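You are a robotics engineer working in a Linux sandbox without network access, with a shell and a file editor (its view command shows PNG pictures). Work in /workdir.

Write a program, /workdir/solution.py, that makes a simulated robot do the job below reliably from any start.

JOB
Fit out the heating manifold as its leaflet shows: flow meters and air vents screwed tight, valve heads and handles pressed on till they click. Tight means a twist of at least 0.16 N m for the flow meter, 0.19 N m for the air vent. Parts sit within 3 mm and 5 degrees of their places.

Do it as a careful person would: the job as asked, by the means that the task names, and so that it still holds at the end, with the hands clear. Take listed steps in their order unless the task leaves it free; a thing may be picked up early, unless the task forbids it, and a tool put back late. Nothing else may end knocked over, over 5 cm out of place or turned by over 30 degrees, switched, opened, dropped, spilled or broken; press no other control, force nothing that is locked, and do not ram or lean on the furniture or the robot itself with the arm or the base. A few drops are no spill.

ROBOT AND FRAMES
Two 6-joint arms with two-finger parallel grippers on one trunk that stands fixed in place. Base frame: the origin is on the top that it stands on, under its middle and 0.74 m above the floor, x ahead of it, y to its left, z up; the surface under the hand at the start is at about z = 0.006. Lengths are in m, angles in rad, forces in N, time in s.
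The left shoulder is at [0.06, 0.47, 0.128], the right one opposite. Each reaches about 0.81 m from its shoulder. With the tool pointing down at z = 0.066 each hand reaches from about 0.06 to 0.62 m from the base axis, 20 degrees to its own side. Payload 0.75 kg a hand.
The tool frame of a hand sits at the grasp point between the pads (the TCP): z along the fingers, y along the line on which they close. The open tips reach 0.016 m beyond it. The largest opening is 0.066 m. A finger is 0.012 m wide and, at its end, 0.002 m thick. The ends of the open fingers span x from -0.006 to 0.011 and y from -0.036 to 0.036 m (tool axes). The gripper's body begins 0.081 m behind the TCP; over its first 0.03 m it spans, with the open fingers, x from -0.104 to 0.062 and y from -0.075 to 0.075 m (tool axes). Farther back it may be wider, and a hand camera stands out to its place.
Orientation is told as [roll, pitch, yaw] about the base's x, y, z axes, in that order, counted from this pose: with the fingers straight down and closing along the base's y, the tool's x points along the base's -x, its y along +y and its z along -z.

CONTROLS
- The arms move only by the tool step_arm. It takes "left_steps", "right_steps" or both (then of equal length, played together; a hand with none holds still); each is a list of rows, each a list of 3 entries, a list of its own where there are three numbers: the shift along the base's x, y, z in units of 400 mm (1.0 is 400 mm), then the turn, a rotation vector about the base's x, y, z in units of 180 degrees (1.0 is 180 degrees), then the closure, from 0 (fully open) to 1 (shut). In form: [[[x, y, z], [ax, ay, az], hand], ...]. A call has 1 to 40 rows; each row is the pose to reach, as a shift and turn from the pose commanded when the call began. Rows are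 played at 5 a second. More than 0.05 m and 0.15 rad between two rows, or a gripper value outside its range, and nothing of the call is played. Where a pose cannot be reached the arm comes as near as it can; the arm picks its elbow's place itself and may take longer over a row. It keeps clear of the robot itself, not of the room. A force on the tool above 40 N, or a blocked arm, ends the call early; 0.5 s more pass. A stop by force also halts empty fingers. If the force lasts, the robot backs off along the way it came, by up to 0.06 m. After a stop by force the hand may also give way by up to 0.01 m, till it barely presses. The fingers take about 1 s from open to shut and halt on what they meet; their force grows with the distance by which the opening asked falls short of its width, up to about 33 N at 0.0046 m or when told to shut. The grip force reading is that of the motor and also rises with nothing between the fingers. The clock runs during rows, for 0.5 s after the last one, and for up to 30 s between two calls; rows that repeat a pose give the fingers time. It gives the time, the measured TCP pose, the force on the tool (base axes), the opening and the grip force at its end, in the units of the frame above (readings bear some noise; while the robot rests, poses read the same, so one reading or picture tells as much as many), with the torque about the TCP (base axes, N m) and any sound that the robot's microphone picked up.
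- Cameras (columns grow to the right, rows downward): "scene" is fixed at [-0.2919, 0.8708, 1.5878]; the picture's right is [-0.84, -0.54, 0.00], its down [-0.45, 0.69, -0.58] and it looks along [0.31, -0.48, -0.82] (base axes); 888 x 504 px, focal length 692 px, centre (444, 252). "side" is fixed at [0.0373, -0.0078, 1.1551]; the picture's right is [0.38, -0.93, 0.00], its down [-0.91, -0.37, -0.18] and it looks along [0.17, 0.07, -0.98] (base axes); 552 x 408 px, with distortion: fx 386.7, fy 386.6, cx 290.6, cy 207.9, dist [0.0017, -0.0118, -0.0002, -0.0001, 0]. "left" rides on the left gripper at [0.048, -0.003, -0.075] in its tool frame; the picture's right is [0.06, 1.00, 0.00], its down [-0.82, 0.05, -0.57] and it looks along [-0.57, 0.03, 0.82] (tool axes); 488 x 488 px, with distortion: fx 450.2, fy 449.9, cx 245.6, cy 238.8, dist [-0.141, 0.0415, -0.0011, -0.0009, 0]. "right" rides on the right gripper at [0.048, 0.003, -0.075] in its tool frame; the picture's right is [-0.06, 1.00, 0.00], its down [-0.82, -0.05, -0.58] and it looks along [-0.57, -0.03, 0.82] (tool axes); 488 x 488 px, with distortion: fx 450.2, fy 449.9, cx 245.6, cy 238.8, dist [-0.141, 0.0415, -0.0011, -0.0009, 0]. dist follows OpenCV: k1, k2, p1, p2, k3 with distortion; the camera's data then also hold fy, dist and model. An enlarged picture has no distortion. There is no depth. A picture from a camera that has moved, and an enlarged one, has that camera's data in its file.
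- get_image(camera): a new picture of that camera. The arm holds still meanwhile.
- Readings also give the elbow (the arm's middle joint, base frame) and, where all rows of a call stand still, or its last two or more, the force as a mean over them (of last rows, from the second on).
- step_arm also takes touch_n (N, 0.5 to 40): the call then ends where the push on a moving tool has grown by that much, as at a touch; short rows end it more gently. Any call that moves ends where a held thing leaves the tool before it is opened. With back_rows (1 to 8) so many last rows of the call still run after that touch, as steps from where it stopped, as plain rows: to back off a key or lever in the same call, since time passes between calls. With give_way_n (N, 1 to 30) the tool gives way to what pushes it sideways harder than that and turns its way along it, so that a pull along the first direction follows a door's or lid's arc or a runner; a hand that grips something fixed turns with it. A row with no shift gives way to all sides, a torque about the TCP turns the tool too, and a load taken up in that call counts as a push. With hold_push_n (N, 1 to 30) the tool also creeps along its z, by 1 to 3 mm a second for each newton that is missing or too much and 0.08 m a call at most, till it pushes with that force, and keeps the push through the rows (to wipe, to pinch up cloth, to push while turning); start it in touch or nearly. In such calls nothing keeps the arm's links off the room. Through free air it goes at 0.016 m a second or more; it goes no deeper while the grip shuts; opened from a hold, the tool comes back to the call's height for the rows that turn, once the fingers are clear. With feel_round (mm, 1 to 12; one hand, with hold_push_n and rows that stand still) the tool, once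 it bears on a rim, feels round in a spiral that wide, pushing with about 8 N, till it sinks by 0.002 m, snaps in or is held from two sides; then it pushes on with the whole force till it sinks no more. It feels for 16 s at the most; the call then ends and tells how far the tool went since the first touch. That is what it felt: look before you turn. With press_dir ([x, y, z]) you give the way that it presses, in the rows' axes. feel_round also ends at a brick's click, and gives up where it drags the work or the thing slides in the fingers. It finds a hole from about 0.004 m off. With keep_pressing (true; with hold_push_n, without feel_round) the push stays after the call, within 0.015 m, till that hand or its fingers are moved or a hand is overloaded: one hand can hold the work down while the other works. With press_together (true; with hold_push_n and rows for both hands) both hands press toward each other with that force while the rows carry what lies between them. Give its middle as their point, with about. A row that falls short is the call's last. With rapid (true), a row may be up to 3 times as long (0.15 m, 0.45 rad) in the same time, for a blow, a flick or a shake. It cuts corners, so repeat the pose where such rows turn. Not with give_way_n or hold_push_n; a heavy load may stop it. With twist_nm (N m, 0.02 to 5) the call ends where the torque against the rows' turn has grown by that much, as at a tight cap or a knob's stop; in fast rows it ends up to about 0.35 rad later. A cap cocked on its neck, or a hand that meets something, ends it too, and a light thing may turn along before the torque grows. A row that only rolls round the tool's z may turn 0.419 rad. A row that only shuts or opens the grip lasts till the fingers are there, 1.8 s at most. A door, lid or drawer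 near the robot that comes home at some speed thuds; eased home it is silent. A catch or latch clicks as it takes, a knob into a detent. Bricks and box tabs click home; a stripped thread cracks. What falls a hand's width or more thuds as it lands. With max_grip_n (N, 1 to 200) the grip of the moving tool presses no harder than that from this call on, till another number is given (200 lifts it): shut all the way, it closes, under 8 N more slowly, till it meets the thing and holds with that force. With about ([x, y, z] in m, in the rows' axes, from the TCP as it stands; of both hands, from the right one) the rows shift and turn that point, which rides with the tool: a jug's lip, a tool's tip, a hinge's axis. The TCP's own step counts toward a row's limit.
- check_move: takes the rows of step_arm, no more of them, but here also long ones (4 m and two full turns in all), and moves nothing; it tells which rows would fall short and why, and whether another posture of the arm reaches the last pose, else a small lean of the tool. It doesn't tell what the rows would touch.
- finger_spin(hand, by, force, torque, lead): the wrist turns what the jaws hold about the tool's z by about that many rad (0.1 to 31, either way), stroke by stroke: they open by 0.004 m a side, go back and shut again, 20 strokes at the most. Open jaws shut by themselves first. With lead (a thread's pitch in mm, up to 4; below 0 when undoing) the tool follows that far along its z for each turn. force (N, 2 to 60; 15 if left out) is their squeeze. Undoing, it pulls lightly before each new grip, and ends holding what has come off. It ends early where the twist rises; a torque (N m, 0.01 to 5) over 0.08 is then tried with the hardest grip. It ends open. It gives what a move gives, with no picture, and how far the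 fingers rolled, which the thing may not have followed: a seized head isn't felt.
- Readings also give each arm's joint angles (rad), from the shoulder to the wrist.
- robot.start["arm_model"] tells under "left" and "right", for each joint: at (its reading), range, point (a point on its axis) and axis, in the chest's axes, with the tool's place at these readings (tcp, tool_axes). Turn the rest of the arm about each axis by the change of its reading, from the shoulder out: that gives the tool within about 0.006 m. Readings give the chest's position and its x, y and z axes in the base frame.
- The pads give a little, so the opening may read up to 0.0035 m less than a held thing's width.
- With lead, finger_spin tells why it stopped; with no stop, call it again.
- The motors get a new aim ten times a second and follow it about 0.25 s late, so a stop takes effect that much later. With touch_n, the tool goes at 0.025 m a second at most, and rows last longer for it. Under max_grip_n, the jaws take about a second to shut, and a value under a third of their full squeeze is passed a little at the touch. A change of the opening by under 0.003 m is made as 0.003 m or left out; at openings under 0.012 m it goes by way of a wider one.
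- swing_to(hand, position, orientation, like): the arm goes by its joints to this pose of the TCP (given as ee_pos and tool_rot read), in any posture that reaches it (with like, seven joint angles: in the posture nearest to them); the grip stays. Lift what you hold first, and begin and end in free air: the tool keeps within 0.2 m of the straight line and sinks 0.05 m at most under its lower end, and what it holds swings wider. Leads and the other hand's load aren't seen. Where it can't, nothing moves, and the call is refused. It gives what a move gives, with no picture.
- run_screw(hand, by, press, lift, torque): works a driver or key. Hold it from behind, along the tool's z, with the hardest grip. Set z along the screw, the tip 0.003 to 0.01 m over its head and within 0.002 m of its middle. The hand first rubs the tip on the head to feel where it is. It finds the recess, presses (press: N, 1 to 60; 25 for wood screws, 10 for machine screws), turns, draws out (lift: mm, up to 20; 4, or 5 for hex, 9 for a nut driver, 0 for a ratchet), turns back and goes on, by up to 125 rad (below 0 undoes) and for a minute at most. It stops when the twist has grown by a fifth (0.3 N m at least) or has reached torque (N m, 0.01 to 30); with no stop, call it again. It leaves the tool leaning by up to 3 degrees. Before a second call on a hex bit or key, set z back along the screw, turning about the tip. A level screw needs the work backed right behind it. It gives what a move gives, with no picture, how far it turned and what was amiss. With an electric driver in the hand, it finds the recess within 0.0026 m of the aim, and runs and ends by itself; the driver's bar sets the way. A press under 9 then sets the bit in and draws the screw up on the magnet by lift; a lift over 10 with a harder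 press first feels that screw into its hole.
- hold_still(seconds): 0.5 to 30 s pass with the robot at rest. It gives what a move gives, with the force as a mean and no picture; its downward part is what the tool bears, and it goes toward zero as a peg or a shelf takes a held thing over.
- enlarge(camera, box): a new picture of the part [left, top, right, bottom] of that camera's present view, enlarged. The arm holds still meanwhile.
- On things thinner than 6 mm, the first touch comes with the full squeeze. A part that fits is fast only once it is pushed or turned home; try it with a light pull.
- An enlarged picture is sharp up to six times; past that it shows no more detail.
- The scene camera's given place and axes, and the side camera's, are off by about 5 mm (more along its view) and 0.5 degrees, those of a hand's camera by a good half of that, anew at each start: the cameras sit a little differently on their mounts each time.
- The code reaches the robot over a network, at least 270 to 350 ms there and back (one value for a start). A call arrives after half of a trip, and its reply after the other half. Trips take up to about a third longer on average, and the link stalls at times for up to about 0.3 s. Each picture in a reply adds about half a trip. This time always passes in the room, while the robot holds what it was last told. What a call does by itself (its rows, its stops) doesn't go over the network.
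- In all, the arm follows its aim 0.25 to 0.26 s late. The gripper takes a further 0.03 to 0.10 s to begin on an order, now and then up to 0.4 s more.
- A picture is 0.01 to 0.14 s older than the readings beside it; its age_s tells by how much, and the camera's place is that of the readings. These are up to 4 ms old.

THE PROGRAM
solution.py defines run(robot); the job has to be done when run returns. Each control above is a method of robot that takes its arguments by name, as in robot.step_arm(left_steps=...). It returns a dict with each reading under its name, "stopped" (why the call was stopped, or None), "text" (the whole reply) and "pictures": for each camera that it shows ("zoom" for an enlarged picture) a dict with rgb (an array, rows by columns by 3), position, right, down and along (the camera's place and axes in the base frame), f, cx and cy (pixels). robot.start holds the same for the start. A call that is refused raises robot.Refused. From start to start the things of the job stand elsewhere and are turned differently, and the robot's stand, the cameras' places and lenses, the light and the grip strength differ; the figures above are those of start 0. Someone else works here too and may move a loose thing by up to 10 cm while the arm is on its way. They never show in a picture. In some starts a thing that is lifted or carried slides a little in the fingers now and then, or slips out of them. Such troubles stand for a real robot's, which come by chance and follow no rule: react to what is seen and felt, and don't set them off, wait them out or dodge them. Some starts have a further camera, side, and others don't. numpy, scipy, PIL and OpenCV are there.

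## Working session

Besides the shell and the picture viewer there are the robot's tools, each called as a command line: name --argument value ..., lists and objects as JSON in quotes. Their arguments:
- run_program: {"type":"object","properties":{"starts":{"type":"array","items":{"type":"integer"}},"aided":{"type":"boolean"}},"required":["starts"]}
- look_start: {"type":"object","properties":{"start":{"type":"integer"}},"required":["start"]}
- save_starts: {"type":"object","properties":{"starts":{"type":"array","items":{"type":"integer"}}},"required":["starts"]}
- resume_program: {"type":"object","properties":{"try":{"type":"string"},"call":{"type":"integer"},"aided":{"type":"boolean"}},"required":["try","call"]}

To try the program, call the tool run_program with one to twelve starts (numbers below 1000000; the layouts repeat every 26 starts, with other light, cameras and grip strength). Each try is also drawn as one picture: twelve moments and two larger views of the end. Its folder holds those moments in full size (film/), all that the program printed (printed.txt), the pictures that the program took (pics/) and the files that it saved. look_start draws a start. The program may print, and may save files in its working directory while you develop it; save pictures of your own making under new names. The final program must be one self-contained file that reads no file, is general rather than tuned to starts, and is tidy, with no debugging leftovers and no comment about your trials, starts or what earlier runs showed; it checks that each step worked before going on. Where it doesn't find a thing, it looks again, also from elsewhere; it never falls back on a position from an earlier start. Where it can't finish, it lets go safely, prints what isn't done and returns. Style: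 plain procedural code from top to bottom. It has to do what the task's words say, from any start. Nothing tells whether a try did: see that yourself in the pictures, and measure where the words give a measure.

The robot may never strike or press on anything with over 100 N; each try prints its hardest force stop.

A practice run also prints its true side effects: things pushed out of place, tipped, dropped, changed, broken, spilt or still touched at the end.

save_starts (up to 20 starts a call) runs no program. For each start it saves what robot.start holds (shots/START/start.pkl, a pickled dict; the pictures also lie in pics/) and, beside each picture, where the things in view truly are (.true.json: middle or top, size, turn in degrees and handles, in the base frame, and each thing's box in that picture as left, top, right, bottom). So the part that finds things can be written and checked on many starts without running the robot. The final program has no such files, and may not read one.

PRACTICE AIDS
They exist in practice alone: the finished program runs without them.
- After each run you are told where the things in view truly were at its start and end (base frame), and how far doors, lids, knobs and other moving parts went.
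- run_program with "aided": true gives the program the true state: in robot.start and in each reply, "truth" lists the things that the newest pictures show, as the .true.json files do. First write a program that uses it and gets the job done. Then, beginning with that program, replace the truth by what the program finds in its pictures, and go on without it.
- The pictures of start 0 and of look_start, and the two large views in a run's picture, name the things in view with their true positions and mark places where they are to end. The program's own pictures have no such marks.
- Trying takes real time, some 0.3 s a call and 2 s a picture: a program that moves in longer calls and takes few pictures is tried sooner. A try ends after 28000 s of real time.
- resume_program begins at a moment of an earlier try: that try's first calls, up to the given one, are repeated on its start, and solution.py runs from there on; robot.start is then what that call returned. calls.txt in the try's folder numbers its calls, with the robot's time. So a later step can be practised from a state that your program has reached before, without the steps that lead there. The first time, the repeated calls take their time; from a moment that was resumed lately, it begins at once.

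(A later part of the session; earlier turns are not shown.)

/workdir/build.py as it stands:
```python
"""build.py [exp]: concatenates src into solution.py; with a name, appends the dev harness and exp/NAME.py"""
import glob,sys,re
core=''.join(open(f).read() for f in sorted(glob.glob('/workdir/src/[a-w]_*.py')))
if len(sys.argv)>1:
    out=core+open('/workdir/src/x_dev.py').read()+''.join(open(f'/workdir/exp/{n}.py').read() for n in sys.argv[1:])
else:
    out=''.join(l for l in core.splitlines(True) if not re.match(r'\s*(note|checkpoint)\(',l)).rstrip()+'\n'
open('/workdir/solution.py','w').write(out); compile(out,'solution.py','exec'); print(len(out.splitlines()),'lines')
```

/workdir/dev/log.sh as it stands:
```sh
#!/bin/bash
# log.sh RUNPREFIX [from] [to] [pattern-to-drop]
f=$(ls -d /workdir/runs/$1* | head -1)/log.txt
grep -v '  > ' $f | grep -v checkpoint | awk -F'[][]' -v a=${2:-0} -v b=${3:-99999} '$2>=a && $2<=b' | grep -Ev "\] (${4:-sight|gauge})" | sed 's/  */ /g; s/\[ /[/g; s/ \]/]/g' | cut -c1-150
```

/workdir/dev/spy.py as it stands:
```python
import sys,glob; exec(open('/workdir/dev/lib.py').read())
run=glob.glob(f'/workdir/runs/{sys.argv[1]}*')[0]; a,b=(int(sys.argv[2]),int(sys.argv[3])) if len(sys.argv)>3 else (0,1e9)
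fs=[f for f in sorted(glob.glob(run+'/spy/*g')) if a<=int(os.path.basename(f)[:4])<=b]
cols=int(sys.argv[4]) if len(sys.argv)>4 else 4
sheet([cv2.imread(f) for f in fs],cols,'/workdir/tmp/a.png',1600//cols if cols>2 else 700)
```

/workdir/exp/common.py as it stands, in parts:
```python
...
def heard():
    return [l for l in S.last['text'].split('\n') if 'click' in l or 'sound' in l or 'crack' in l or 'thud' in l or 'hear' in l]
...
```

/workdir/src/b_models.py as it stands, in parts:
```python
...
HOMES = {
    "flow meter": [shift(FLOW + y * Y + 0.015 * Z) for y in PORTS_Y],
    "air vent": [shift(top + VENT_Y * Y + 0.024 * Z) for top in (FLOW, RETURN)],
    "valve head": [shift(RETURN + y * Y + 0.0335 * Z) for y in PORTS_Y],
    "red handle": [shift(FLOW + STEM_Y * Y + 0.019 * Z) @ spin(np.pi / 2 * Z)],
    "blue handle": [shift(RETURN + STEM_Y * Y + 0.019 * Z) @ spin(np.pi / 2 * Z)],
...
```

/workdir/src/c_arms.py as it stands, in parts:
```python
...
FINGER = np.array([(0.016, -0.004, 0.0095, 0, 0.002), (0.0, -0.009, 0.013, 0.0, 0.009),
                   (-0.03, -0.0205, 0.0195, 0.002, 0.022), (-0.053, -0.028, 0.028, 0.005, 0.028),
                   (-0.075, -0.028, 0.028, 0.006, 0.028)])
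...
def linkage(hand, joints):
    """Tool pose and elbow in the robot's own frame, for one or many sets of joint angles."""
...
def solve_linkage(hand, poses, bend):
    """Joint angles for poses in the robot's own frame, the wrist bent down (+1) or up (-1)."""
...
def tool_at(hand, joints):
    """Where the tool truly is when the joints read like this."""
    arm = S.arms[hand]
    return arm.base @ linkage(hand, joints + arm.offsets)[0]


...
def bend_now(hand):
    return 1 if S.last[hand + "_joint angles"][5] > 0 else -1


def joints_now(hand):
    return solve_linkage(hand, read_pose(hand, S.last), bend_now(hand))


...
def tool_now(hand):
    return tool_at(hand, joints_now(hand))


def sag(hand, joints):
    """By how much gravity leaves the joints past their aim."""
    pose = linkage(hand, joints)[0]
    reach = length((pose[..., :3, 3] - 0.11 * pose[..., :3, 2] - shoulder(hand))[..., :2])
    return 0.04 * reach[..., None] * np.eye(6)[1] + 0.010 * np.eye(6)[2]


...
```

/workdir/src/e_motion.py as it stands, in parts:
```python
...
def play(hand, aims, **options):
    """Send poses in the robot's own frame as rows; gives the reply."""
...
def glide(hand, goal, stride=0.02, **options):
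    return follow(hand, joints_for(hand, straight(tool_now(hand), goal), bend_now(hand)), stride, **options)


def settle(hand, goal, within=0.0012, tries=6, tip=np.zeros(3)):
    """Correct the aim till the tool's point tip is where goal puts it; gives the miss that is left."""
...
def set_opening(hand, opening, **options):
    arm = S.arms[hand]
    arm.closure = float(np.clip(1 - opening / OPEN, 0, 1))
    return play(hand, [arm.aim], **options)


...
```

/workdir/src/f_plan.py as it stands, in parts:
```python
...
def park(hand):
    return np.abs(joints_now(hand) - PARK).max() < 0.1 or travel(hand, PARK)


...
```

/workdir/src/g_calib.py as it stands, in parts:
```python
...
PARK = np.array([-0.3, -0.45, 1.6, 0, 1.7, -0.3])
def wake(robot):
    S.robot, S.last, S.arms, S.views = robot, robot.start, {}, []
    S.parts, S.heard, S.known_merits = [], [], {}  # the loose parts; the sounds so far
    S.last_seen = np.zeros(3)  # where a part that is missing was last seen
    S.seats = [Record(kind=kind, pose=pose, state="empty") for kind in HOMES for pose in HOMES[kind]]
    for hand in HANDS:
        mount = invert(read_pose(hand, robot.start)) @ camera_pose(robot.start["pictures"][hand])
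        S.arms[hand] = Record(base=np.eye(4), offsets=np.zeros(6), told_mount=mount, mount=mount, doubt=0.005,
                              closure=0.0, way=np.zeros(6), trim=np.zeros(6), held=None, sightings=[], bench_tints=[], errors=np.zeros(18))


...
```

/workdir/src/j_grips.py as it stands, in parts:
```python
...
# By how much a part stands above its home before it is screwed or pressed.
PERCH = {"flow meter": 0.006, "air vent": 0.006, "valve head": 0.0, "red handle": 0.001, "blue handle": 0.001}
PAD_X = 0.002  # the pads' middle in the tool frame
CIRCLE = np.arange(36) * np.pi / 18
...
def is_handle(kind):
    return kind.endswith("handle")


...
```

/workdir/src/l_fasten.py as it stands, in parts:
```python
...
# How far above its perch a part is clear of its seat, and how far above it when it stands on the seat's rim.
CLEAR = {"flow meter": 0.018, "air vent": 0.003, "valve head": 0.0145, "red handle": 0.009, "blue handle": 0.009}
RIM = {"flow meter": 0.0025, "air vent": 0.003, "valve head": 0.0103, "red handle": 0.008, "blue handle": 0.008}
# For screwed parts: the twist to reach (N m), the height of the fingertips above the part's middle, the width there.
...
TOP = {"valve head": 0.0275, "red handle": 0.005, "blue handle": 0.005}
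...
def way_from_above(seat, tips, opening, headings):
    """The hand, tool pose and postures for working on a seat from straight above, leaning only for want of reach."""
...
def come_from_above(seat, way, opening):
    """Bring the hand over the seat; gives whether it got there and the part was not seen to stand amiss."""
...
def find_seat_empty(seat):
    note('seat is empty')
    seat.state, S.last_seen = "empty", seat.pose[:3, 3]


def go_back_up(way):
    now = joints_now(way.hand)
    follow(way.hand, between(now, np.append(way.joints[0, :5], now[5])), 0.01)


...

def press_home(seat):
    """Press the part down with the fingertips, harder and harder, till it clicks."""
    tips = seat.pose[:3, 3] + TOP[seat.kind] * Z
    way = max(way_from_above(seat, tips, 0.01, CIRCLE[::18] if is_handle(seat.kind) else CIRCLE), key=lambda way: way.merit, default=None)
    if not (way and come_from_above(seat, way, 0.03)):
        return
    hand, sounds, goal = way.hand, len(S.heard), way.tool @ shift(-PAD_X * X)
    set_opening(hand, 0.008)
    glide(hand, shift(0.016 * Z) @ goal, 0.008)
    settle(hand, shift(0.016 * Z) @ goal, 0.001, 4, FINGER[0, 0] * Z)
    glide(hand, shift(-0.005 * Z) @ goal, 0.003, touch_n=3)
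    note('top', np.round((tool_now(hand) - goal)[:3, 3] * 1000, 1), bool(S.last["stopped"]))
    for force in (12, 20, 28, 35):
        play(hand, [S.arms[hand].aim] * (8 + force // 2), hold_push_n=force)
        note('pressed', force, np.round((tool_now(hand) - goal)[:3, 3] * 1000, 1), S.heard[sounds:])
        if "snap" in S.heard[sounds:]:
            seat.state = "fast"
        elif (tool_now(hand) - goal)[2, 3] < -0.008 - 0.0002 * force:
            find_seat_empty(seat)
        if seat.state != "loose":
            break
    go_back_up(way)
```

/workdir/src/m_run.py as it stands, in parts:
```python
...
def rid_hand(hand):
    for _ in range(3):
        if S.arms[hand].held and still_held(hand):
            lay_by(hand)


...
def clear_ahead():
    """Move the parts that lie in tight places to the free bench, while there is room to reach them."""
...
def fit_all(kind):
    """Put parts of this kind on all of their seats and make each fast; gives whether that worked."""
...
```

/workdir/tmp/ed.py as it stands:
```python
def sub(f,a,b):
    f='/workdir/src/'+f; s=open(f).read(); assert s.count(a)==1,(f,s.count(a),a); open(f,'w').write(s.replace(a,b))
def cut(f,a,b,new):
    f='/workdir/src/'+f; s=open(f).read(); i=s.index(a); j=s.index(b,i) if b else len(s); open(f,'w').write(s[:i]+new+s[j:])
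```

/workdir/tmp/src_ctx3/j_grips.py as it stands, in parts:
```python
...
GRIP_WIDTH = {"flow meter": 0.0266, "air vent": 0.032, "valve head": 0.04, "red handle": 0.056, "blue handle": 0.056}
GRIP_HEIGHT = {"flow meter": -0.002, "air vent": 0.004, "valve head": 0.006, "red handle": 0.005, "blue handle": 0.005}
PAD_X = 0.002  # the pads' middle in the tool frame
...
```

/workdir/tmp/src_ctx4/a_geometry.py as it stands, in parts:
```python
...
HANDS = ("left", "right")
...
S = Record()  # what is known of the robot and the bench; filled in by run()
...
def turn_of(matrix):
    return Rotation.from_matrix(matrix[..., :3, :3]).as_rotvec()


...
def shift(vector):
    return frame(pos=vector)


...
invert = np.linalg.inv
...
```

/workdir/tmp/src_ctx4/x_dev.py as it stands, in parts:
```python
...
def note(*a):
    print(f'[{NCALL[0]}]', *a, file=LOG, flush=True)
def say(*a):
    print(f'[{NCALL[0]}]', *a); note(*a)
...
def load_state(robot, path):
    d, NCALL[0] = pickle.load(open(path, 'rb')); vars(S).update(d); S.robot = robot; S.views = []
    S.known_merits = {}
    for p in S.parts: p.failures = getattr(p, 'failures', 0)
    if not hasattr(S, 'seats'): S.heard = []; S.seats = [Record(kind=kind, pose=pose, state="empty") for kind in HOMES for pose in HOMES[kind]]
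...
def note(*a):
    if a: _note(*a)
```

```bash
cd /workdir; dev/log.sh 031 0 9999 'sight|gauge|twist|found'; tail -32 runs/031*/log.txt | cut -c1-250
```

```text
[64] leaflet [0.176 0.01] 0.0
[67] later valve head [-7. 256. 21.] 1.97
[67] later air vent [40. -184. 16.] 0
[67] later valve head [125. 111. 21.] 1.69
[67] later air vent [134. -56. 17.] 0
[67] later flow meter [-133. -60. 13.] 1.73
[67] pinch air vent [40. -184. 16.] right 2.62 [39. -182. 42.] [-1. 0. 0. 0. 0. -1.] 0.044 0.06
[71] close 0.75 452 2.32 18.0 [-0.8 0.1 -0.2] [-0.2 0.9 0.7]
[74] at grasp [1.7 -1.6 -1.3]
[78] in hand 0.4 674 d [4.2 -0.6 -0.3] [-5.9 1.1 3.5] at [45.1 -187.6 59.1] [-56.1 -6.]
[79] lay by [-185. -180. 16.] [0.87 0.5 0.] 6.11
[81] in hand 0.48 674 d [-0.6 -0.2 -0.4] [-1.5 0.6 3.] at [-182.7 -182.2 63.1] [50.9 26.2]
[85] laid [0.1 0.7 2.7]
[87] later valve head [-7. 256. 21.] 1.97
[87] later valve head [125. 111. 21.] 1.69
[87] later air vent [134. -56. 17.] 0
[87] later flow meter [-133. -60. 13.] 1.73
[87] pinch air vent [134. -56. 17.] left 2.67 [125. -56. 41.] [0. -1. 0. 0.3 0. -0.96] 0.043 0.056
[92] close 0.53 330 2.45 18.5 [-0.6 0.2 -0.3] [0.2 0. 0.3]
[98] at grasp [-1.4 -0.1 -3.2]
[102] in hand 0.37 489 d [-1.2 -0.2 9.2] [-2.2 0.2 1.] at [133.4 -52.9 49.7] [3. -57.2]
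[103] lay by [-150. 120. 16.] [-0. -1. 0.] 5.91
[105] in hand 0.5 488 d [-1. 0. -0.2] [-1.6 0.2 1.9] at [-149.1 119.9 61.4] [-1.8 -57.2]
[108] laid [0.2 -0.8 -4.5]
[110] later valve head [-7. 256. 21.] 1.97
[110] later valve head [125. 111. 21.] 1.69
[110] later flow meter [-133. -60. 13.] 1.73
[110] choose flow meter [-31. -357. 13.] [-0.57 -0.82 -0.01] right 0.0266 [1.309 1. 0.003 0.012] pick 1.67 seat 1.53 total 3.2 65
[115] close 0.61 243 1.9 11.4 [-0.2 -0.3 0.6] [0.4 -0.3 -0.5]
[118] at grasp [-0.4 -0.4 0.3]
[122] in hand 0.58 425 d [-1.1 0. 1.7] [0. 0.8 0.] at [-33.7 -374.5 67.3] [-32.7 -47.1]
[125] in hand 0.63 426 d [-0.2 0.1 0.5] [-0. -0. -0.1] at [49. -79.2 181.5] [-0.4 -0.1]
[125] to seat [0.045 -0.075] 1.69 [0.72 0.52 1.68 -1.42 -0.81 -2.15]
[128] in hand 0.65 426 d [0. -0. 0.] [0. 0. 0.] at [46.3 -76.2 160.4] [-0.4 0.3]
[136] above [-0.1 -0.5 6.4]
[138] touch [-0.5 0.5 -1.6]
[140] in hand 0.61 371 d [0.1 0.1 0.1] [-0. 0.2 -0.2] at [44.5 -74.3 127.4] [-0.1 0.]
[140] rests [-0.5 0.7 -1.6]
[147] on seat 0.72 292 [-0.1 0.9 2.9] [-0.2 -0.1 -0.]
[147] screw left 1.79 [0.96 0.77 0.7 -0.04 1.62 2.62]
[184] SEAT flow meter fast
[184] choose flow meter [-133. -60. 13.] [0.01 1. -0.02] left 0.0266 [1.178 1. 0.004 0.012] pick 1.26 seat 1.83 total 3.08 45
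[188] close 0.76 236 1.8 11.9 [0.3 -1.4 -0.4] [0.9 -0. -0.7]
[194] at grasp [0.9 -2.2 -0.8]
[198] in hand 0.63 405 d [-0.5 0.1 -0.2] [0. -0.7 0.] at [-136.3 -59.7 68.9] [0.8 57.3]
[201] in hand 0.65 405 d [0.1 -0.1 -0.2] [0.1 0.2 0.1] at [41.7 -25.8 171.2] [-0.5 -0.4]
[201] to seat [0.045 -0.025] 1.82 [0.52 0.71 1.25 1.1 1.57 1.05]
[204] in hand 0.64 405 d [-0. 0. 0.1] [0. 0.1 0.] at [44.8 -26.1 160.4] [-1.1 0.]
[206] above [-0.2 -0.9 7.3]
[208] touch [-0.5 -0.7 -1.7]
[210] in hand 0.66 361 d [-0. -0. 0.] [-0.1 -0.2 -0.1] at [44.5 -25.7 127.3] [-0.7 -0.5]
[210] rests [-0.5 -0.7 -1.7]
[216] on seat 0.71 303 [0.1 0.4 4.2] [0.2 -0.2 -0.]
[216] screw left 2.0 [0.91 0.6 0.99 -0.04 1.53 2.56]
[251] SEAT flow meter fast
[251] choose flow meter [-168. -338. 12.] [-0.58 -0.81 -0.01] right 0.0266 [1.309 1. 0.003 0.008] pick 1.48 seat -9 total 2.01 21
[256] close 0.66 248 1.91 12.3 [0.4 0.1 0.1] [-0.6 0.5 0.5]
[259] at grasp [-0.2 0.1 -0.3]
[263] in hand 0.57 419 d [-0.2 0. 0.2] [0.1 -1.2 0.5] at [-167.6 -338.9 70.4] [-33.3 -46.6]
[264] lay by [-185. -80. 13.] [0.87 0.5 0.] 5.61
[266] in hand 0.57 423 d [-0.3 0.1 0.1] [0. 1.1 0.] at [-182. -81. 59.1] [49.8 28.3]
[270] laid [0.9 0.8 -0.6]
[272] choose flow meter [-184. -79. 13.] [0.86 0.5 0.] left 0.0266 [1.178 1. 0.003 0.008] pick 1.86 seat 1.77 total 3.64 16
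[277] close 0.69 238 1.81 12.2 [-1. 7.2 0.8] [-0.2 0.3 -0.1]
[283] at grasp [-2.5 2.4 -5.1]
[287] in hand 0.59 404 d [-2.1 0. 2.9] [-0. -0.6 -0.1] at [-188.2 -74.3 71.3] [49.8 28.4]
[290] in hand 0.61 404 d [0.2 0. -0.3] [0. 0.4 0.1] at [43.2 25.9 172.5] [-0.2 0.1]
[290] to seat [0.045 0.025] 1.82 [0.43 0.65 1.37 1.06 1.63 0.96]
[293] in hand 0.63 403 d [0.1 -0. -0.1] [0. 0. 0.1] at [45.8 25. 158.9] [-0.9 0.1]
[296] above [-0.3 0.1 8.3]
[298] touch [-0.5 -0.5 -1.5]
[300] in hand 0.68 354 d [0.1 -0.1 -0.2] [0. -0.6 0.1] at [44.8 24.5 127.8] [-0.5 -0.4]
[300] rests [-0.2 -0.5 -1.2]
[306] on seat 0.72 304 [0.1 0.3 4.5] [0.2 -0.1 -0.]
[306] screw left 2.0 [0.84 0.45 1.25 -0.04 1.43 2.67]
[348] SEAT flow meter fast
[348] choose flow meter [-250. -55. 13.] [-0.55 -0.83 -0.02] left 0.0266 [2.094 1. -0. 0.012] pick 1.44 seat -9 total 1.62 4
[352] close 0.63 311 1.81 12.5 [0.4 -0.1 0.5] [-0.6 0.4 0.4]
[358] at grasp [1.5 -0.6 -2.3]
[362] in hand 0.67 436 d [0.3 0. 0.1] [-0.1 0.1 0.1] at [-241.5 -57.7 71.] [-31.8 -47.6]
[363] lay by [-80. 320. 13.] [0.5 0.87 0.] 5.38
[365] in hand 0.63 438 d [0. 0. -0.3] [-0.1 0.3 0.1] at [-78.6 319.8 59.3] [28.6 49.7]
[369] laid [2.1 -1.7 0.6]
[371] choose flow meter [-78. 318. 13.] [0.5 0.86 0.] left 0.0266 [0.916 1. 0.004 0.008] pick 1.74 seat 1.75 total 3.49 28
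[375] close 0.71 244 1.43 12.0 [0.7 0.8 0.7] [-0.3 0.2 -0.]
[379] at grasp [-0.4 0.5 -0.3]
[383] in hand 0.67 375 d [-1.6 -0. 1.6] [-0.1 0.4 -0.1] at [-80.1 316. 72.6] [29. 49.4]
[386] in hand 0.63 374 d [0.1 0.1 0.1] [-0.1 0.1 -0.1] at [46. 75.9 175.7] [-0.2 -0.1]
[386] to seat [0.045 0.075] 1.91 [0.41 0.14 2. 1.08 0.92 1.2]
[389] in hand 0.65 375 d [-0.1 0. 0.1] [-0. -0.1 -0.] at [45.3 75.6 159.3] [-0.6 -0.3]
[396] above [-0.6 -0.1 6.8]
[398] touch [-0.4 -0.4 -0.1]
[400] in hand 0.64 375 d [-0.2 -0. -0.6] [0.1 -0.7 0.2] at [45.4 74.3 129.9] [-0.7 -0.3]
[400] rests [0.4 -0.7 0.9]
[406] on seat 0.76 300 [0. 0.4 4.2] [0.1 -0.2 0.]
[406] screw left 2.0 [0.76 0.32 1.44 -0.04 1.36 2.59]
[446] SEAT flow meter fast
[446] choose air vent [-185. -179. 16.] [0.86 0.51 0.] right 0.032 [0.916 1. 0.003 0.004] pick 1.93 seat 1.97 total 3.89 38
[451] close 0.61 343 1.69 15.7 [-3.4 -1.4 -0.1] [0.9 -1.6 -3.]
[455] at grasp [0.1 -0.2 -2.1]
[459] in hand 0.64 559 d [0.4 0.1 -0.4] [0.1 -0.1 0.2] at [-188.5 -180.4 73.6] [50.9 26.3]
[463] in hand 0.64 559 d [-0.1 0. 0.1] [0. 0.1 0.] at [44.2 -135. 182.9] [-0.2 0.3]
[463] to seat [0.045 -0.135] 1.97 [0.62 0.74 0.99 0.87 1.59 1.43]
[466] in hand 0.66 559 d [0.1 -0. -0.1] [0. -0. 0.1] at [44.9 -135. 154.1] [-0.5 0.2]
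[470] above [0. -0.4 8.1]
[472] touch [0.5 -0.2 -0.2]
[474] in hand 0.66 560 d [0. -0. -0.1] [0. -0. 0.] at [45.6 -135.3 138.1] [-0. -0.2]
[474] rests [0.6 -0.3 0.1]
[480] on seat 0.67 464 [-0.1 -0.3 4.1] [0.4 -0. -0.]
[480] screw right 1.78 [0.92 0.74 0.68 -0.05 1.72 -2.56]
[526] SEAT air vent fast
[526] choose air vent [-150. 119. 16.] [0. -1. 0.] left 0.032 [1.309 0. 0.002 0.004] pick 1.93 seat 1.24 total 3.17 20
[531] close 0.62 293 2.11 16.5 [4.6 4.2 -0.2] [-0.8 -0. -1.9]
[534] at grasp [-0.8 0.6 -1.3]
[538] in hand 0.55 487 d [-0.3 0. -0.1] [-0. -0.6 0.] at [-144.7 125.4 74.2] [-1.7 -57.3]
[541] in hand 0.56 512 d [-0.8 -0.2 1.] [-0. 2.3 0.] at [-42.2 -135.7 148.9] [0.9 -2.3]
[541] to seat [-0.045 -0.135] 1.27 [1.21 0.39 2. 0.23 -0.58 -0.27]
[544] in hand 0.53 482 d [1.8 0.2 -1.6] [0. 0.2 -0.2] at [-42.4 -132.4 117.7] [0.2 -0.2]
[546] above [0.3 0.4 8.1]
[548] touch [-0.5 -1.8 2.2]
[550] in hand 0.57 477 d [0.1 -0.1 -0.1] [0.1 0.1 -0.4] at [-45.6 -136.9 106.2] [0.1 0.8]
[552] felt [-1.2 1.8 -1.9]
[554] in hand 0.58 480 d [-1.7 -0.3 3.] [0. -0.6 -0.1] at [-44.7 -136.2 103.1] [-0.9 1.]
[554] rests [0.3 -1.2 -0.9]
[561] on seat 0.57 475 [-0.4 -0.6 3.9] [0.1 0.2 0.]
[561] screw right 2.0 [1.06 0.53 1.17 -0.05 1.49 -2.59]
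[596] SEAT air vent fast
[596] choose valve head [-7. 256. 21.] [0.97 -0.23 -0.] left 0.04 [1.047 0. 0. 0.008] pick 1.6 seat 1.89 total 3.49 78
[601] close 0.63 267 2.72 22.1 [0.3 0.7 -0.1] [0.2 0.6 0.4]
[605] at grasp [0.9 0. -0.1]
[609] in hand 0.72 375 d [-0.3 0. 0.1] [-0.1 -1. 0.2] at [-9.4 255.4 77.7] [55.7 -13.5]
[612] in hand 0.69 380 d [0.2 -0. -0.5] [0. -0.4 -0.] at [-45.7 78.2 150.6] [0.3 -0.3]
[612] to seat [-0.045 0.075] 1.91 [0.46 0.06 2.26 1.26 1.01 -2.25]
[615] in hand 0.74 375 d [-0. 0. 0.4] [0.1 0.3 -0.1] at [-43.1 75.9 134.] [-0.5 -0.6]
[617] above [0.5 0.3 19.6]
[619] touch [0.2 -0. 9.6]
[621] in hand 0.73 375 d [0. -0. 0.] [0. 0.5 -0.1] at [-44.8 75.1 117.1] [0.1 -0.6]
[623] felt [-0.3 0. 4.5]
[625] in hand 0.77 375 d [0. -0. 0.] [0.1 1.3 -0.2] at [-45.3 75. 111.9] [-0.8 -0.4]
[625] rests [-0.3 0. 4.4]
[631] on seat 0.67 422 [-0.4 -0. 2.7] [0.6 -0.5 -0.]
[636] top [0.4 -0.9 4.6] False
[638] pressed 12 [2.4 -3.2 4.4] []
[640] pressed 20 [5.3 -7. 3.8] []
[642] pressed 28 [6.3 -7.7 3.7] []
[621]   > get_image {'camera': 'left'}   {'taken': ''} pic 76
[621] in hand 0.73 375 d [ 0. -0.  0.] [ 0.   0.5 -0.1] at [-44.8  75.1 117.1] [ 0.1 -0.6]
[622]   > step_arm {'left_steps': 3, 'hold_push_n': 5, 'feel_round': 4, 'press_dir': [0.0054389647878231836, 0.0015767008586260766, -0.9999839657096703]} p=[-44.2  82.  120.8] F=[-0.3, -0.1, 0.6] T=[0.12, -0.01, 0.11] w=0.0388 ff=32.8 STOPPED stopped
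[623]   > swing_to {'hand': 'left'} p=[-44.2  82.  120.8] F=[-0.2, 0.0, -0.1] T=[0.0, -0.06, 0.1] w=0.0388 ff=32.9   
[623] felt [-0.3  0.   4.5]
[624]   > hold_still {'seconds': 0.5} p=[-44.2  82.  120.8] F=[0.0, -1.2, -1.6] T=[0.03, -0.02, 0.09] w=0.0388 ff=33.2   
[625]   > get_image {'camera': 'left'}   {'taken': ''} pic 77
[625] in hand 0.77 375 d [ 0. -0.  0.] [ 0.1  1.3 -0.2] at [-45.3  75.  111.9] [-0.8 -0.4]
[625] rests [-0.3  0.   4.4]
[626]   > step_arm {'left_steps': 1} p=[-44.3  82.  120.9] F=[-0.3, -1.0, -0.9] T=[0.05, -0.07, 0.04] w=0.0508 ff=0.0   
[627]   > step_arm {'left_steps': 8} p=[-39.4 115.6 140.1] F=[3.9, -1.0, -2.2] T=[-0.01, -0.12, 0.02] w=0.0508 ff=0.0   
[627] checkpoint next
[628]   > step_arm {'left_steps': 1} p=[-39.3 115.8 140.2] F=[3.5, -1.1, -1.7] T=[0.11, -0.1, 0.04] w=0.0298 ff=0.1   
[629]   > step_arm {'left_steps': 26} p=[-43.4  77.6 191.4] F=[-2.4, 4.0, -1.6] T=[-0.03, 0.0, -0.02] w=0.0298 ff=0.0   
[630]   > hold_still {'seconds': 0.5} p=[-43.3  77.4 191.6] F=[-2.6, 4.5, -1.5] T=[-0.03, -0.02, -0.05] w=0.0298 ff=0.1   
[631]   > get_image {'camera': 'left'}   {'taken': ''} pic 78
[631] on seat 0.67 422 [-0.4 -0.   2.7] [ 0.6 -0.5 -0. ]
[632]   > step_arm {'left_steps': 1} p=[-43.2  77.3 191.2] F=[-2.6, 5.0, -2.4] T=[-0.07, -0.02, -0.07] w=0.0076 ff=0.0   
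[633]   > step_arm {'left_steps': 7} p=[-41.8  75.2 169.4] F=[0.7, -0.5, 1.3] T=[0.07, 0.02, 0.01] w=0.0076 ff=0.1   
[634]   > step_arm {'left_steps': 1} p=[-42.4  74.8 166.1] F=[-0.6, 0.9, 1.1] T=[-0.07, -0.04, 0.06] w=0.0076 ff=0.1   
[635]   > step_arm {'left_steps': 11, 'touch_n': 3} p=[-42.5  74.  155.5] F=[1.8, -0.8, 1.2] T=[-0.09, -0.01, -0.08] w=0.0075 ff=0.1 STOPPED stopped in row 8 (left hand): the force on the tool changed by as much as was asked; the c  
[636]   > swing_to {'hand': 'left'} p=[-42.6  74.1 155.6] F=[0.3, -0.4, 0.3] T=[-0.01, 0.06, 0.07] w=0.0076 ff=0.2   
[636] top [ 0.4 -0.9  4.6] False
[637]   > step_arm {'left_steps': 14, 'hold_push_n': 12} p=[-40.5  71.7 155.2] F=[0.1, -0.6, 14.6] T=[0.13, 0.23, 0.06] w=0.0078 ff=0.4   
[638]   > swing_to {'hand': 'left'} p=[-40.6  71.8 155.4] F=[1.5, -0.5, 3.8] T=[0.0, 0.03, 0.0] w=0.0076 ff=0.1   
[638] pressed 12 [ 2.4 -3.2  4.4] []
[639]   > step_arm {'left_steps': 18, 'hold_push_n': 20} p=[-37.7  67.9 154.5] F=[-1.4, 2.1, 22.0] T=[0.26, 0.32, 0.01] w=0.0079 ff=1.7   
[640]   > swing_to {'hand': 'left'} p=[-37.7  68.  154.8] F=[0.3, -0.3, 3.7] T=[-0.04, 0.0, 0.08] w=0.0077 ff=0.6   
[640] pressed 20 [ 5.3 -7.   3.8] []
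[641]   > step_arm {'left_steps': 22, 'hold_push_n': 28} p=[-36.7  67.  154.4] F=[-6.9, 8.2, 29.5] T=[0.49, 0.57, 0.04] w=0.0089 ff=4.8   
[642]   > swing_to {'hand': 'left'} p=[-36.7  67.3 154.7] F=[-0.7, 0.8, 3.0] T=[-0.02, -0.02, 0.07] w=0.0078 ff=0.7   
[642] pressed 28 [ 6.3 -7.7  3.7] []
```

```bash
cd /workdir; grep -n 'feel_round' runs/031*/log.txt | cut -c1-700 | tail -2; ls runs/031*/ runs/031*/film; python3 dev/spy.py 031 600 640 4; grep -n 'pressed\|hold_push\|felt\|on seat\|touch' runs/029*/log.txt | cut -c1-260
```

```text
867:[551]   > step_arm {'left_steps': 3, 'hold_push_n': 5, 'feel_round': 4, 'press_dir': [0.0054389647878231836, 0.0015767008586260766, -0.9999839657096703]} p=[ -47.5 -131.4  109.8] F=[-0.9, 0.0, 0.0] T=[-0.03, 0.13, -0.05] w=0.0307 ff=32.6 STOPPED stopped in row 3 (left hand): it sank and bears again, or is held from two sides; the comm {'the left tool went since the first touch': [-0.0018, 0.0043, -0.0041]} 
996:[622]   > step_arm {'left_steps': 3, 'hold_push_n': 5, 'feel_round': 4, 'press_dir': [0.0054389647878231836, 0.0015767008586260766, -0.9999839657096703]} p=[-44.2  82.  120.8] F=[-0.3, -0.1, 0.6] T=[0.12, -0.01, 0.11] w=0.0388 ff=32.8 STOPPED stopped in row 3 (left hand): it sank and bears again, or is held from two sides; the comm {'the left tool went since the first touch': [-0.0006, 0.0007, -0.0046]} 
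runs/031_start27/:
calls.txt
film
film.png
log.txt
pics
printed.txt
solution.py
spy
states
views

runs/031_start27/film:
00_0s.png
01_38s.png
02_84s.png
03_128s.png
04_210s.png
05_290s.png
06_459s.png
07_628s.png
08_775s.png
09_907s.png
10_1117s.png
11_1276s.png
31:[125]   > step_arm {'left_steps': 16, 'touch_n': 4} p=[-45.9  26.4 121.8] F=[-0.7, -0.3, -0.2] T=[-0.05, 0.08, 0.06] w=0.0382 ff=33.0 STOPPED stopped in row 12 (left hand): the force on the tool changed by as much as was asked; the commanded pose now lies o
32:[125] touch centre-target [ 1.3 -1.2 15.5] tilt [-0.7  1.3] F [-0.7, -0.3, -0.2] stopped in row 12 (left hand): the force on the tool changed 
35:[127] in hand touch 0.53 379 d [ 0.1 -0.  -0.1] [ 0.  -0.6  0. ] at [-43.8  23.9 116.9] [-0.3  0.8]
37:[128]   > step_arm {'left_steps': 3, 'hold_push_n': 6, 'feel_round': 4, 'press_dir': [0, 0, -1]} p=[-46.7  27.  110.8] F=[-1.2, 2.2, 9.7] T=[0.09, -0.06, 0.14] w=0.0382 ff=33.3  {'the left tool went since the first touch': [-0.0014, 0.0013, -0.0103]} 
58:the left tool went since the first touch: [-0.0014, 0.0013, -0.0103]
61:[128] felt centre-target [ 0.5 -0.7  4.8] tilt [-2.2  2.3] F [-1.2, 2.2, 9.7]  
64:[130] in hand felt 0.53 382 d [ 0.5  0.  -0.2] [ 0.  -5.2  0.1] at [-44.7  24.4 106.7] [ 1.  -1.9]
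79:[142]   > step_arm {'left_steps': 17, 'touch_n': 3} p=[-42.1  26.  151.9] F=[-0.1, -1.8, -0.2] T=[-0.02, 0.05, -0.01] w=0.0101 ff=0.2 STOPPED stopped in row 5 (left hand): the force on the tool changed by as much as was asked; the commanded pose now lies on
80:[142] touch [0.9 0.4 1.7] [-0.1, -1.8, -0.2] []
81:[143]   > step_arm {'left_steps': 8, 'hold_push_n': 5} p=[-42.1  26.1 151.9] F=[2.7, -5.0, 7.7] T=[0.08, 0.11, 0.07] w=0.0101 ff=0.7   
83:[144]   > step_arm {'left_steps': 8, 'hold_push_n': 10} p=[-41.5  25.3 151.6] F=[1.7, -4.4, 12.2] T=[0.04, 0.13, 0.03] w=0.0101 ff=0.5  {'heard': 'snap'} 
```

View /workdir/tmp/a.png

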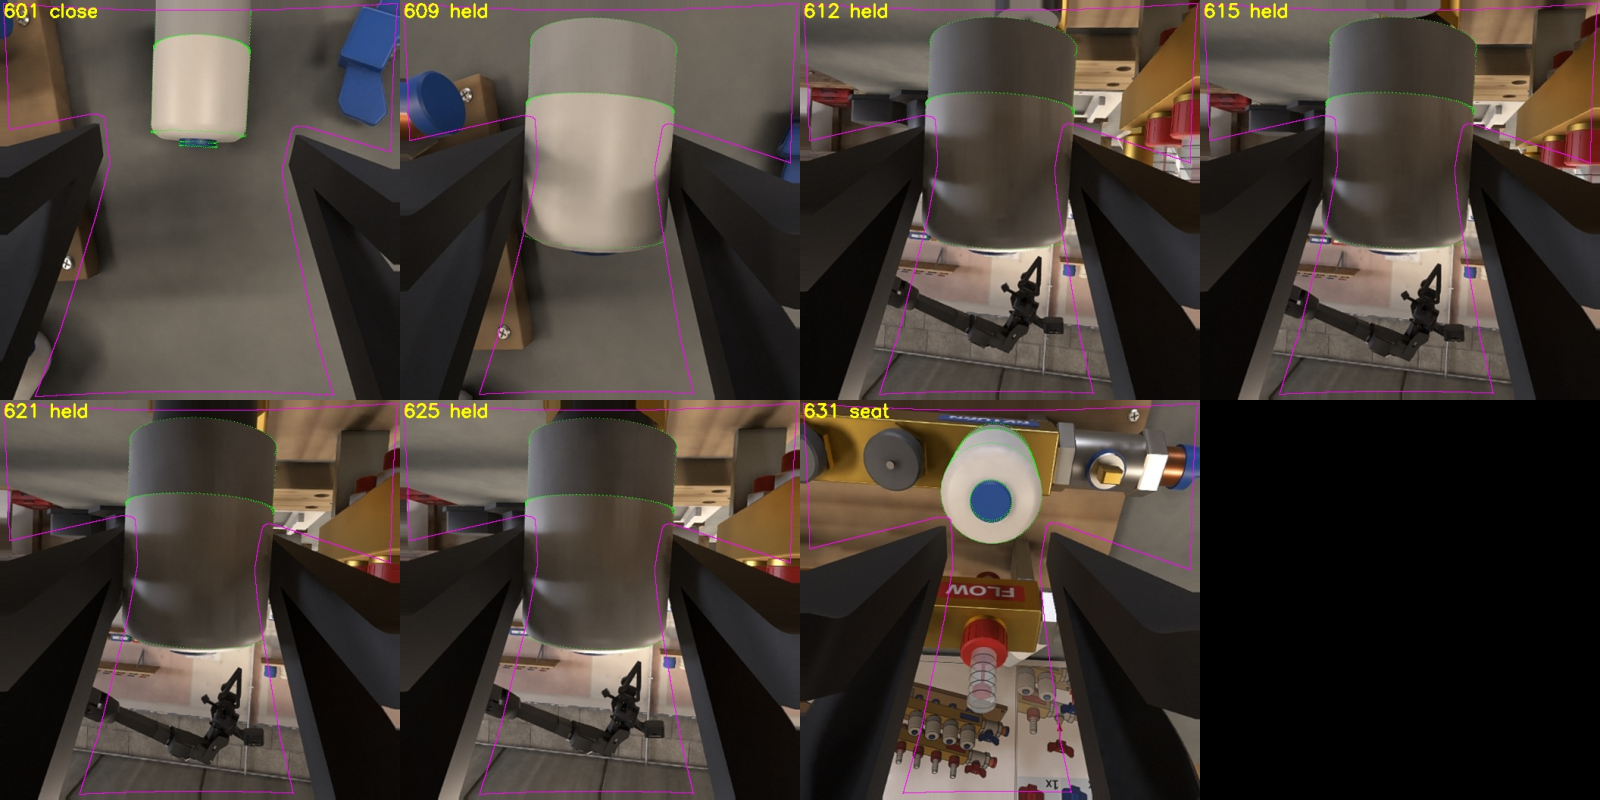

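View /workdir/runs/031_start27/film.png

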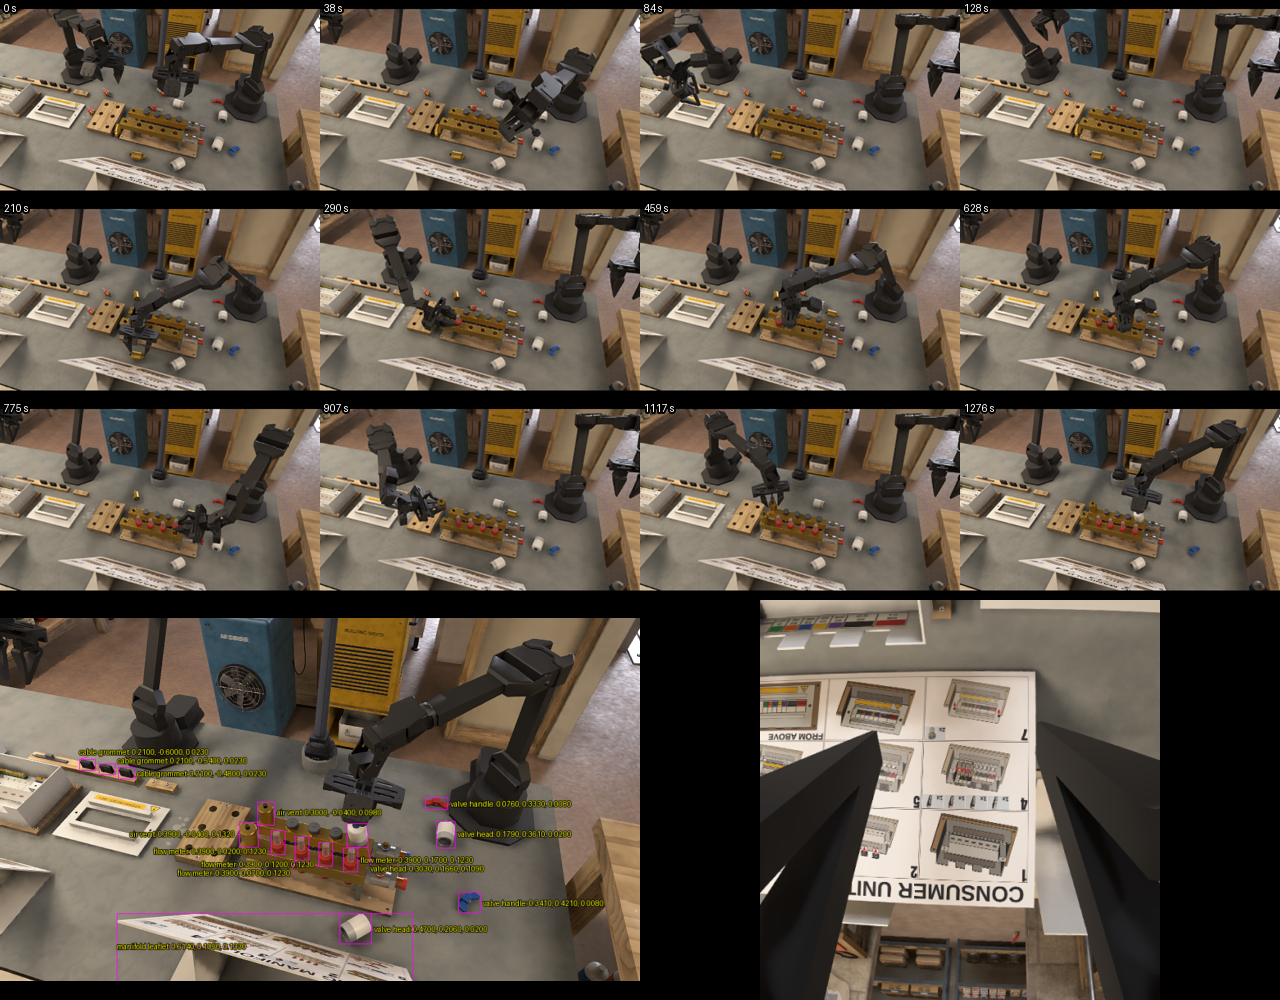

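```bash
cd /workdir; cat > tmp/k1.py <<'E'
exec(open('/workdir/dev/lib.py').read())
def jac(hand,q):
    p=linkage(hand,q)[0]; d=linkage(hand,q+1e-5*np.eye(6))[0]
    return np.hstack([d[:,:3,3]-p[:3,3],turn_of(d@invert(p))])/1e-5
rows={h:[] for h in HANDS}
for f in sorted(glob.glob('/workdir/runs/031*/states/*.pkl'))[3:]:
    d,n=pickle.load(open(f,'rb')); vars(S).update(d)
    for h in HANDS:
        a=S.arms[h]; q=joints_now(h); c=solve_linkage(h,a.aim,bend_now(h))
        if np.abs(c-q).max()>0.06 or np.abs(q-PARK).max()<0.1 or S.last.get('stopped'): continue
        tau=jac(h,q)@np.append(S.last[h+'_wrist_force'],S.last[h+'_ft_torque'])
        rows[h].append(np.concatenate([q-c-sag(h,q),tau]))
for h in HANDS:
    r=np.array(rows[h]); print(h,len(r))
    for j in range(6):
        ok=np.abs(r[:,j])<0.03
        for _ in range(3):
            k=np.polyfit(r[ok,j],r[ok,6+j],1); e=r[:,6+j]-np.polyval(k,r[:,j]); ok=np.abs(e)<2.5*np.std(e[ok])
        print(j+1,np.round(k,2),'corr',round(np.corrcoef(r[ok,j],r[ok,6+j])[0,1],2),'sd',np.round(r[ok,j].std(),4),np.round(e[ok].std(),3))
E
python3 tmp/k1.py
```

```text
left 397
1 [37.19 -0.05] corr 0.47 sd 0.0038 0.25
2 [33.59  0.07] corr 0.43 sd 0.0085 0.615
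3 [91.27  0.14] corr 0.69 sd 0.0077 0.753
4 [ 5.04 -0.03] corr 0.09 sd 0.004 0.163
5 [46.71  0.1 ] corr 0.39 sd 0.0063 0.634
6 [5.83 0.  ] corr 0.74 sd 0.0074 0.039
right 219
1 [39.95  0.02] corr 0.58 sd 0.0053 0.298
2 [19.64  0.15] corr 0.25 sd 0.0098 0.745
3 [106.45   0.16] corr 0.72 sd 0.0077 0.771
4 [10.37 -0.02] corr 0.24 sd 0.0041 0.167
5 [30.36  0.07] corr 0.15 sd 0.005 0.914
6 [6.03 0.  ] corr 0.77 sd 0.0092 0.046
```

```bash
cd /workdir; cat > exp/e5.py <<'E'
def jac(hand,q):
    p=linkage(hand,q)[0]; d=linkage(hand,q+1e-5*np.eye(6))[0]
    return np.hstack([d[:,:3,3]-p[:3,3],turn_of(d@invert(p))])/1e-5
def run(robot):
    load_state(robot,'/workdir/runs/031_start27/states/0636.pkl'); h='left'
    q0=joints_now(h); p0=tool_now(h); a0=solve_linkage(h,S.arms[h].aim,1); J=jac(h,q0)
    K=np.array([100,100,100,20,20,20.])
    for F in (3,6,9,12,16,20,24,28):
        c=a0+J@np.array([0,0,-F,0,0,0])/K
        r=play(h,[linkage(h,c)[0]]*3); q=joints_now(h)
        w=np.append(r[h+'_wrist_force'],r[h+'_ft_torque'])
        say(F,'d',np.round((tool_now(h)-p0)[:3,3]*1000,1),np.round(np.degrees(turn_of(tool_now(h)@invert(p0))),1),'F',w[:3],'dq',np.round(c-q-(a0-q0),3),'tau',np.round(jac(h,q)@w,2),S.heard)
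        if r['stopped']: break
    play(h,[linkage(h,a0)[0]]*3); glide(h,shift(0.04*Z)@p0,0.008)
E
python3 build.py e5
```

```text
1880 lines
```

resume_program --try "031_start27" --call 636

```text
start 27: the program ran to its end; ended at 1273 s after 9 calls; force stops 1, the hardest at 40 N; side effects: none; picture: runs/032_start27/film.png
truly, at the start (base frame, m): flow meter middle [0.177, -0.243, 0.013], turned -125.0 degrees; flow meter middle [0.212, 0.035, 0.013], turned 89.0 degrees; flow meter middle [0.096, 0.04, 0.013], turned -123.0 degrees; flow meter middle [0.314, -0.262, 0.013], turned -125.0 degrees; air vent middle [0.384, -0.09, 0.016], turned -72.0 degrees; air vent middle [0.479, 0.039, 0.017], turned 170.0 degrees; valve head middle [0.156, 0.14, 0.02], turned 83.0 degrees; valve head middle [0.47, 0.206, 0.02], turned -44.0 degrees; valve head middle [0.179, 0.361, 0.02], turned -1.0 degrees; valve head middle [0.338, 0.351, 0.02], turned 167.0 degrees; valve handle middle [0.076, 0.333, 0.008], turned 93.0 degrees; valve handle middle [0.341, 0.421, 0.008], turned 146.0 degrees; manifold leaflet middle [0.614, 0.105, 0.133], turned -90.0 degrees; consumer unit cover middle [0.355, -0.43, 0.013], turned -90.0 degrees
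truly, at the end (base frame, m): flow meter middle [0.39, 0.12, 0.123], turned -6.0 degrees; flow meter middle [0.39, 0.07, 0.123], turned 59.0 degrees; flow meter middle [0.39, 0.17, 0.123], turned 105.0 degrees; flow meter middle [0.39, 0.02, 0.123], turned -95.0 degrees; air vent middle [0.39, -0.04, 0.132], turned 144.0 degrees; air vent middle [0.3, -0.04, 0.098], turned 110.0 degrees; valve head middle [0.156, 0.14, 0.02], turned 83.0 degrees; valve head middle [0.47, 0.206, 0.02], turned -44.0 degrees; valve head middle [0.179, 0.361, 0.02], turned -1.0 degrees; valve head middle [0.3, 0.17, 0.107], turned 100.0 degrees; valve handle middle [0.076, 0.333, 0.008], turned 93.0 degrees; valve handle middle [0.341, 0.421, 0.008], turned 146.0 degrees; manifold leaflet middle [0.614, 0.105, 0.133], turned -90.0 degrees; cable grommet middle [0.21, -0.54, 0.023], turned -90.0 degrees; cable grommet middle [0.21, -0.6, 0.023], turned -90.0 degrees; cable grommet middle [0.21, -0.48, 0.023], turned -90.0 degrees
[637] 3 d [ 0.1 -0.   0. ] [-0. -0. -0.] F [ 0.9 -0.6  7.3] dq [0.    0.012 0.009 0.001 0.001 0.   ] tau [-0.2  -2.75 -2.36 -0.08 -0.15  0.07] []
[638] 6 d [-0.2  0.2 -0.3] [ 0.1 -0.   0. ] F [ 2.7 -2.5 15.1] dq [-0.001  0.023  0.017  0.004  0.001 -0.001] tau [-0.17 -5.7  -5.33 -0.24 -0.68 -0.05] []
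[639] 9 d [-0.4 -0.1 -1.4] [0.1 0.1 0. ] F [ 1.5  0.4 19.3] dq [-0.001  0.033  0.025  0.004  0.003 -0.001] tau [-0.56 -7.4  -5.74 -0.41 -0.05 -0.01] []
[640] 12 d [ 0.6  0.6 -5.2] [0.3 0.4 0.1] F [ 2.8 -2.5 26. ] dq [0.003 0.038 0.03  0.002 0.008 0.002] tau [ -0.28 -10.02  -8.57  -0.23  -0.72   0.03] ['snap']
[641] 16 d [ 0.6  0.5 -5.3] [0.3 0.4 0.1] F [ 1.3 -1.2 29.4] dq [0.003 0.053 0.042 0.004 0.009 0.001] tau [ -0.2  -11.6   -9.25  -0.15  -0.54   0.1 ] ['snap']
[643] 20 d [ 0.6  0.7 -4.8] [0.3 0.3 0.1] F [-0.4 -0.8  3.2] dq [ 0.002  0.071  0.053  0.008  0.011 -0.   ] tau [ 0.32 -1.2  -1.01  0.16 -0.05 -0.  ] ['snap']
```

```bash
cd /workdir; python3 - <<'E'
exec(open('/workdir/tmp/ed.py').read())
sub('c_arms.py','DOWN = ','STIFFNESS = np.array([230, 230, 230, 60, 60, 6])  # N m / rad\nDOWN = ')
sub('j_grips.py','"valve head": 0.0, ','"valve head": 0.004, ')
f='l_fasten.py'
sub(f,'"valve head": 0.0145','"valve head": 0.0105')
sub(f,'"valve head": 0.0103','"valve head": 0.006')
cut(f,'def press_home',None,'''def press_home(seat):
    """Press the part straight down with the fingertips, harder and harder, till it clicks."""
    tips = seat.pose[:3, 3] + TOP[seat.kind] * Z
    way = max(way_from_above(seat, tips, 0.01, CIRCLE[::18] if is_handle(seat.kind) else CIRCLE), key=lambda way: way.merit, default=None)
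    if not (way and come_from_above(seat, way, 0.03)):
        return
    hand, sounds, goal = way.hand, len(S.heard), way.tool @ shift(-PAD_X * X)
    set_opening(hand, 0.008)
    glide(hand, shift(0.016 * Z) @ goal, 0.008)
    settle(hand, shift(0.016 * Z) @ goal, 0.001, 4, FINGER[0, 0] * Z)
    glide(hand, shift(-0.003 * Z) @ goal, 0.003, touch_n=3)
    note('top', np.round((tool_now(hand) - goal)[:3, 3] * 1000, 1))
    # Each joint is aimed past its place by as much as it will yield, so that the tips do not stray sideways.
    joints, touching = joints_now(hand), solve_linkage(hand, S.arms[hand].aim, bend_now(hand))
    tips = (tool_at(hand, np.vstack([joints, joints + 1e-5 * np.eye(6)])) @ shift(FINGER[0, 0] * Z))[:, 2, 3]
    yielding = (tips[0] - tips[1:]) / 1e-5 / STIFFNESS
    for force in (8, 14, 19, 24, 28, 32, 36):
        stopped = play(hand, [linkage(hand, touching + force * yielding)[0]] * 3)["stopped"]
        note('pressed', force, np.round((tool_now(hand) - goal)[:3, 3] * 1000, 1), S.last[hand + "_wrist_force"], S.heard[sounds:])
        if "snap" in S.heard[sounds:]:
            seat.state = "fast"
        elif (tool_now(hand) - goal)[2, 3] < -0.007:
            find_seat_empty(seat)
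        if stopped or seat.state != "loose":
            break
    play(hand, [linkage(hand, touching)[0]])
    go_back_up(way)


''')
cut('m_run.py','def run(robot)',None,'''def fit_out():
    if not get_bearings():
        print("The manifold could not be made out.")
        return
    find_parts()
    clear_ahead()
    for kind in HOMES:
        if not fit_all(kind):
            return


def withdraw():
    for hand in HANDS:
        if S.manifold is not None:
            rid_hand(hand)
            park(hand)


def run(robot):
    wake(robot)
    for stage in (fit_out, withdraw):
        try:
            stage()
        except robot.Refused as refusal:
            print("The robot refused a move:", refusal)
    for seat in S.seats:
        if seat.state != "fast":
            print(f"Not done: a {seat.kind} is {'missing' if seat.state == 'empty' else 'loose'}.")


''')
sub('g_calib.py','S.robot, S.last, S.arms, S.views = robot, robot.start, {}, []','S.robot, S.last, S.arms, S.views, S.manifold = robot, robot.start, {}, [], None')
E
cat > dev/cont.py <<'E'
"""cont.py RUN CALL: builds a solution that goes on from a 'next' checkpoint"""
import sys,glob,subprocess
run=glob.glob(f'/workdir/runs/{sys.argv[1]}*')[0]
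open('/workdir/exp/cont.py','w').write(f'''def wake(robot):
    load_state(robot,'{run}/states/{int(sys.argv[2]):04d}.pkl')
    for seat,pose in zip(S.seats,sum(HOMES.values(),[])): seat.pose=pose
def get_bearings(): return True
def find_parts(): pass
{'' if len(sys.argv)>3 else 'def clear_ahead(): pass'}
''')
subprocess.run(['python3','/workdir/build.py','cont']); print(run)
E
python3 dev/cont.py 031 627
```

```text
1887 lines
/workdir/runs/031_start27
```

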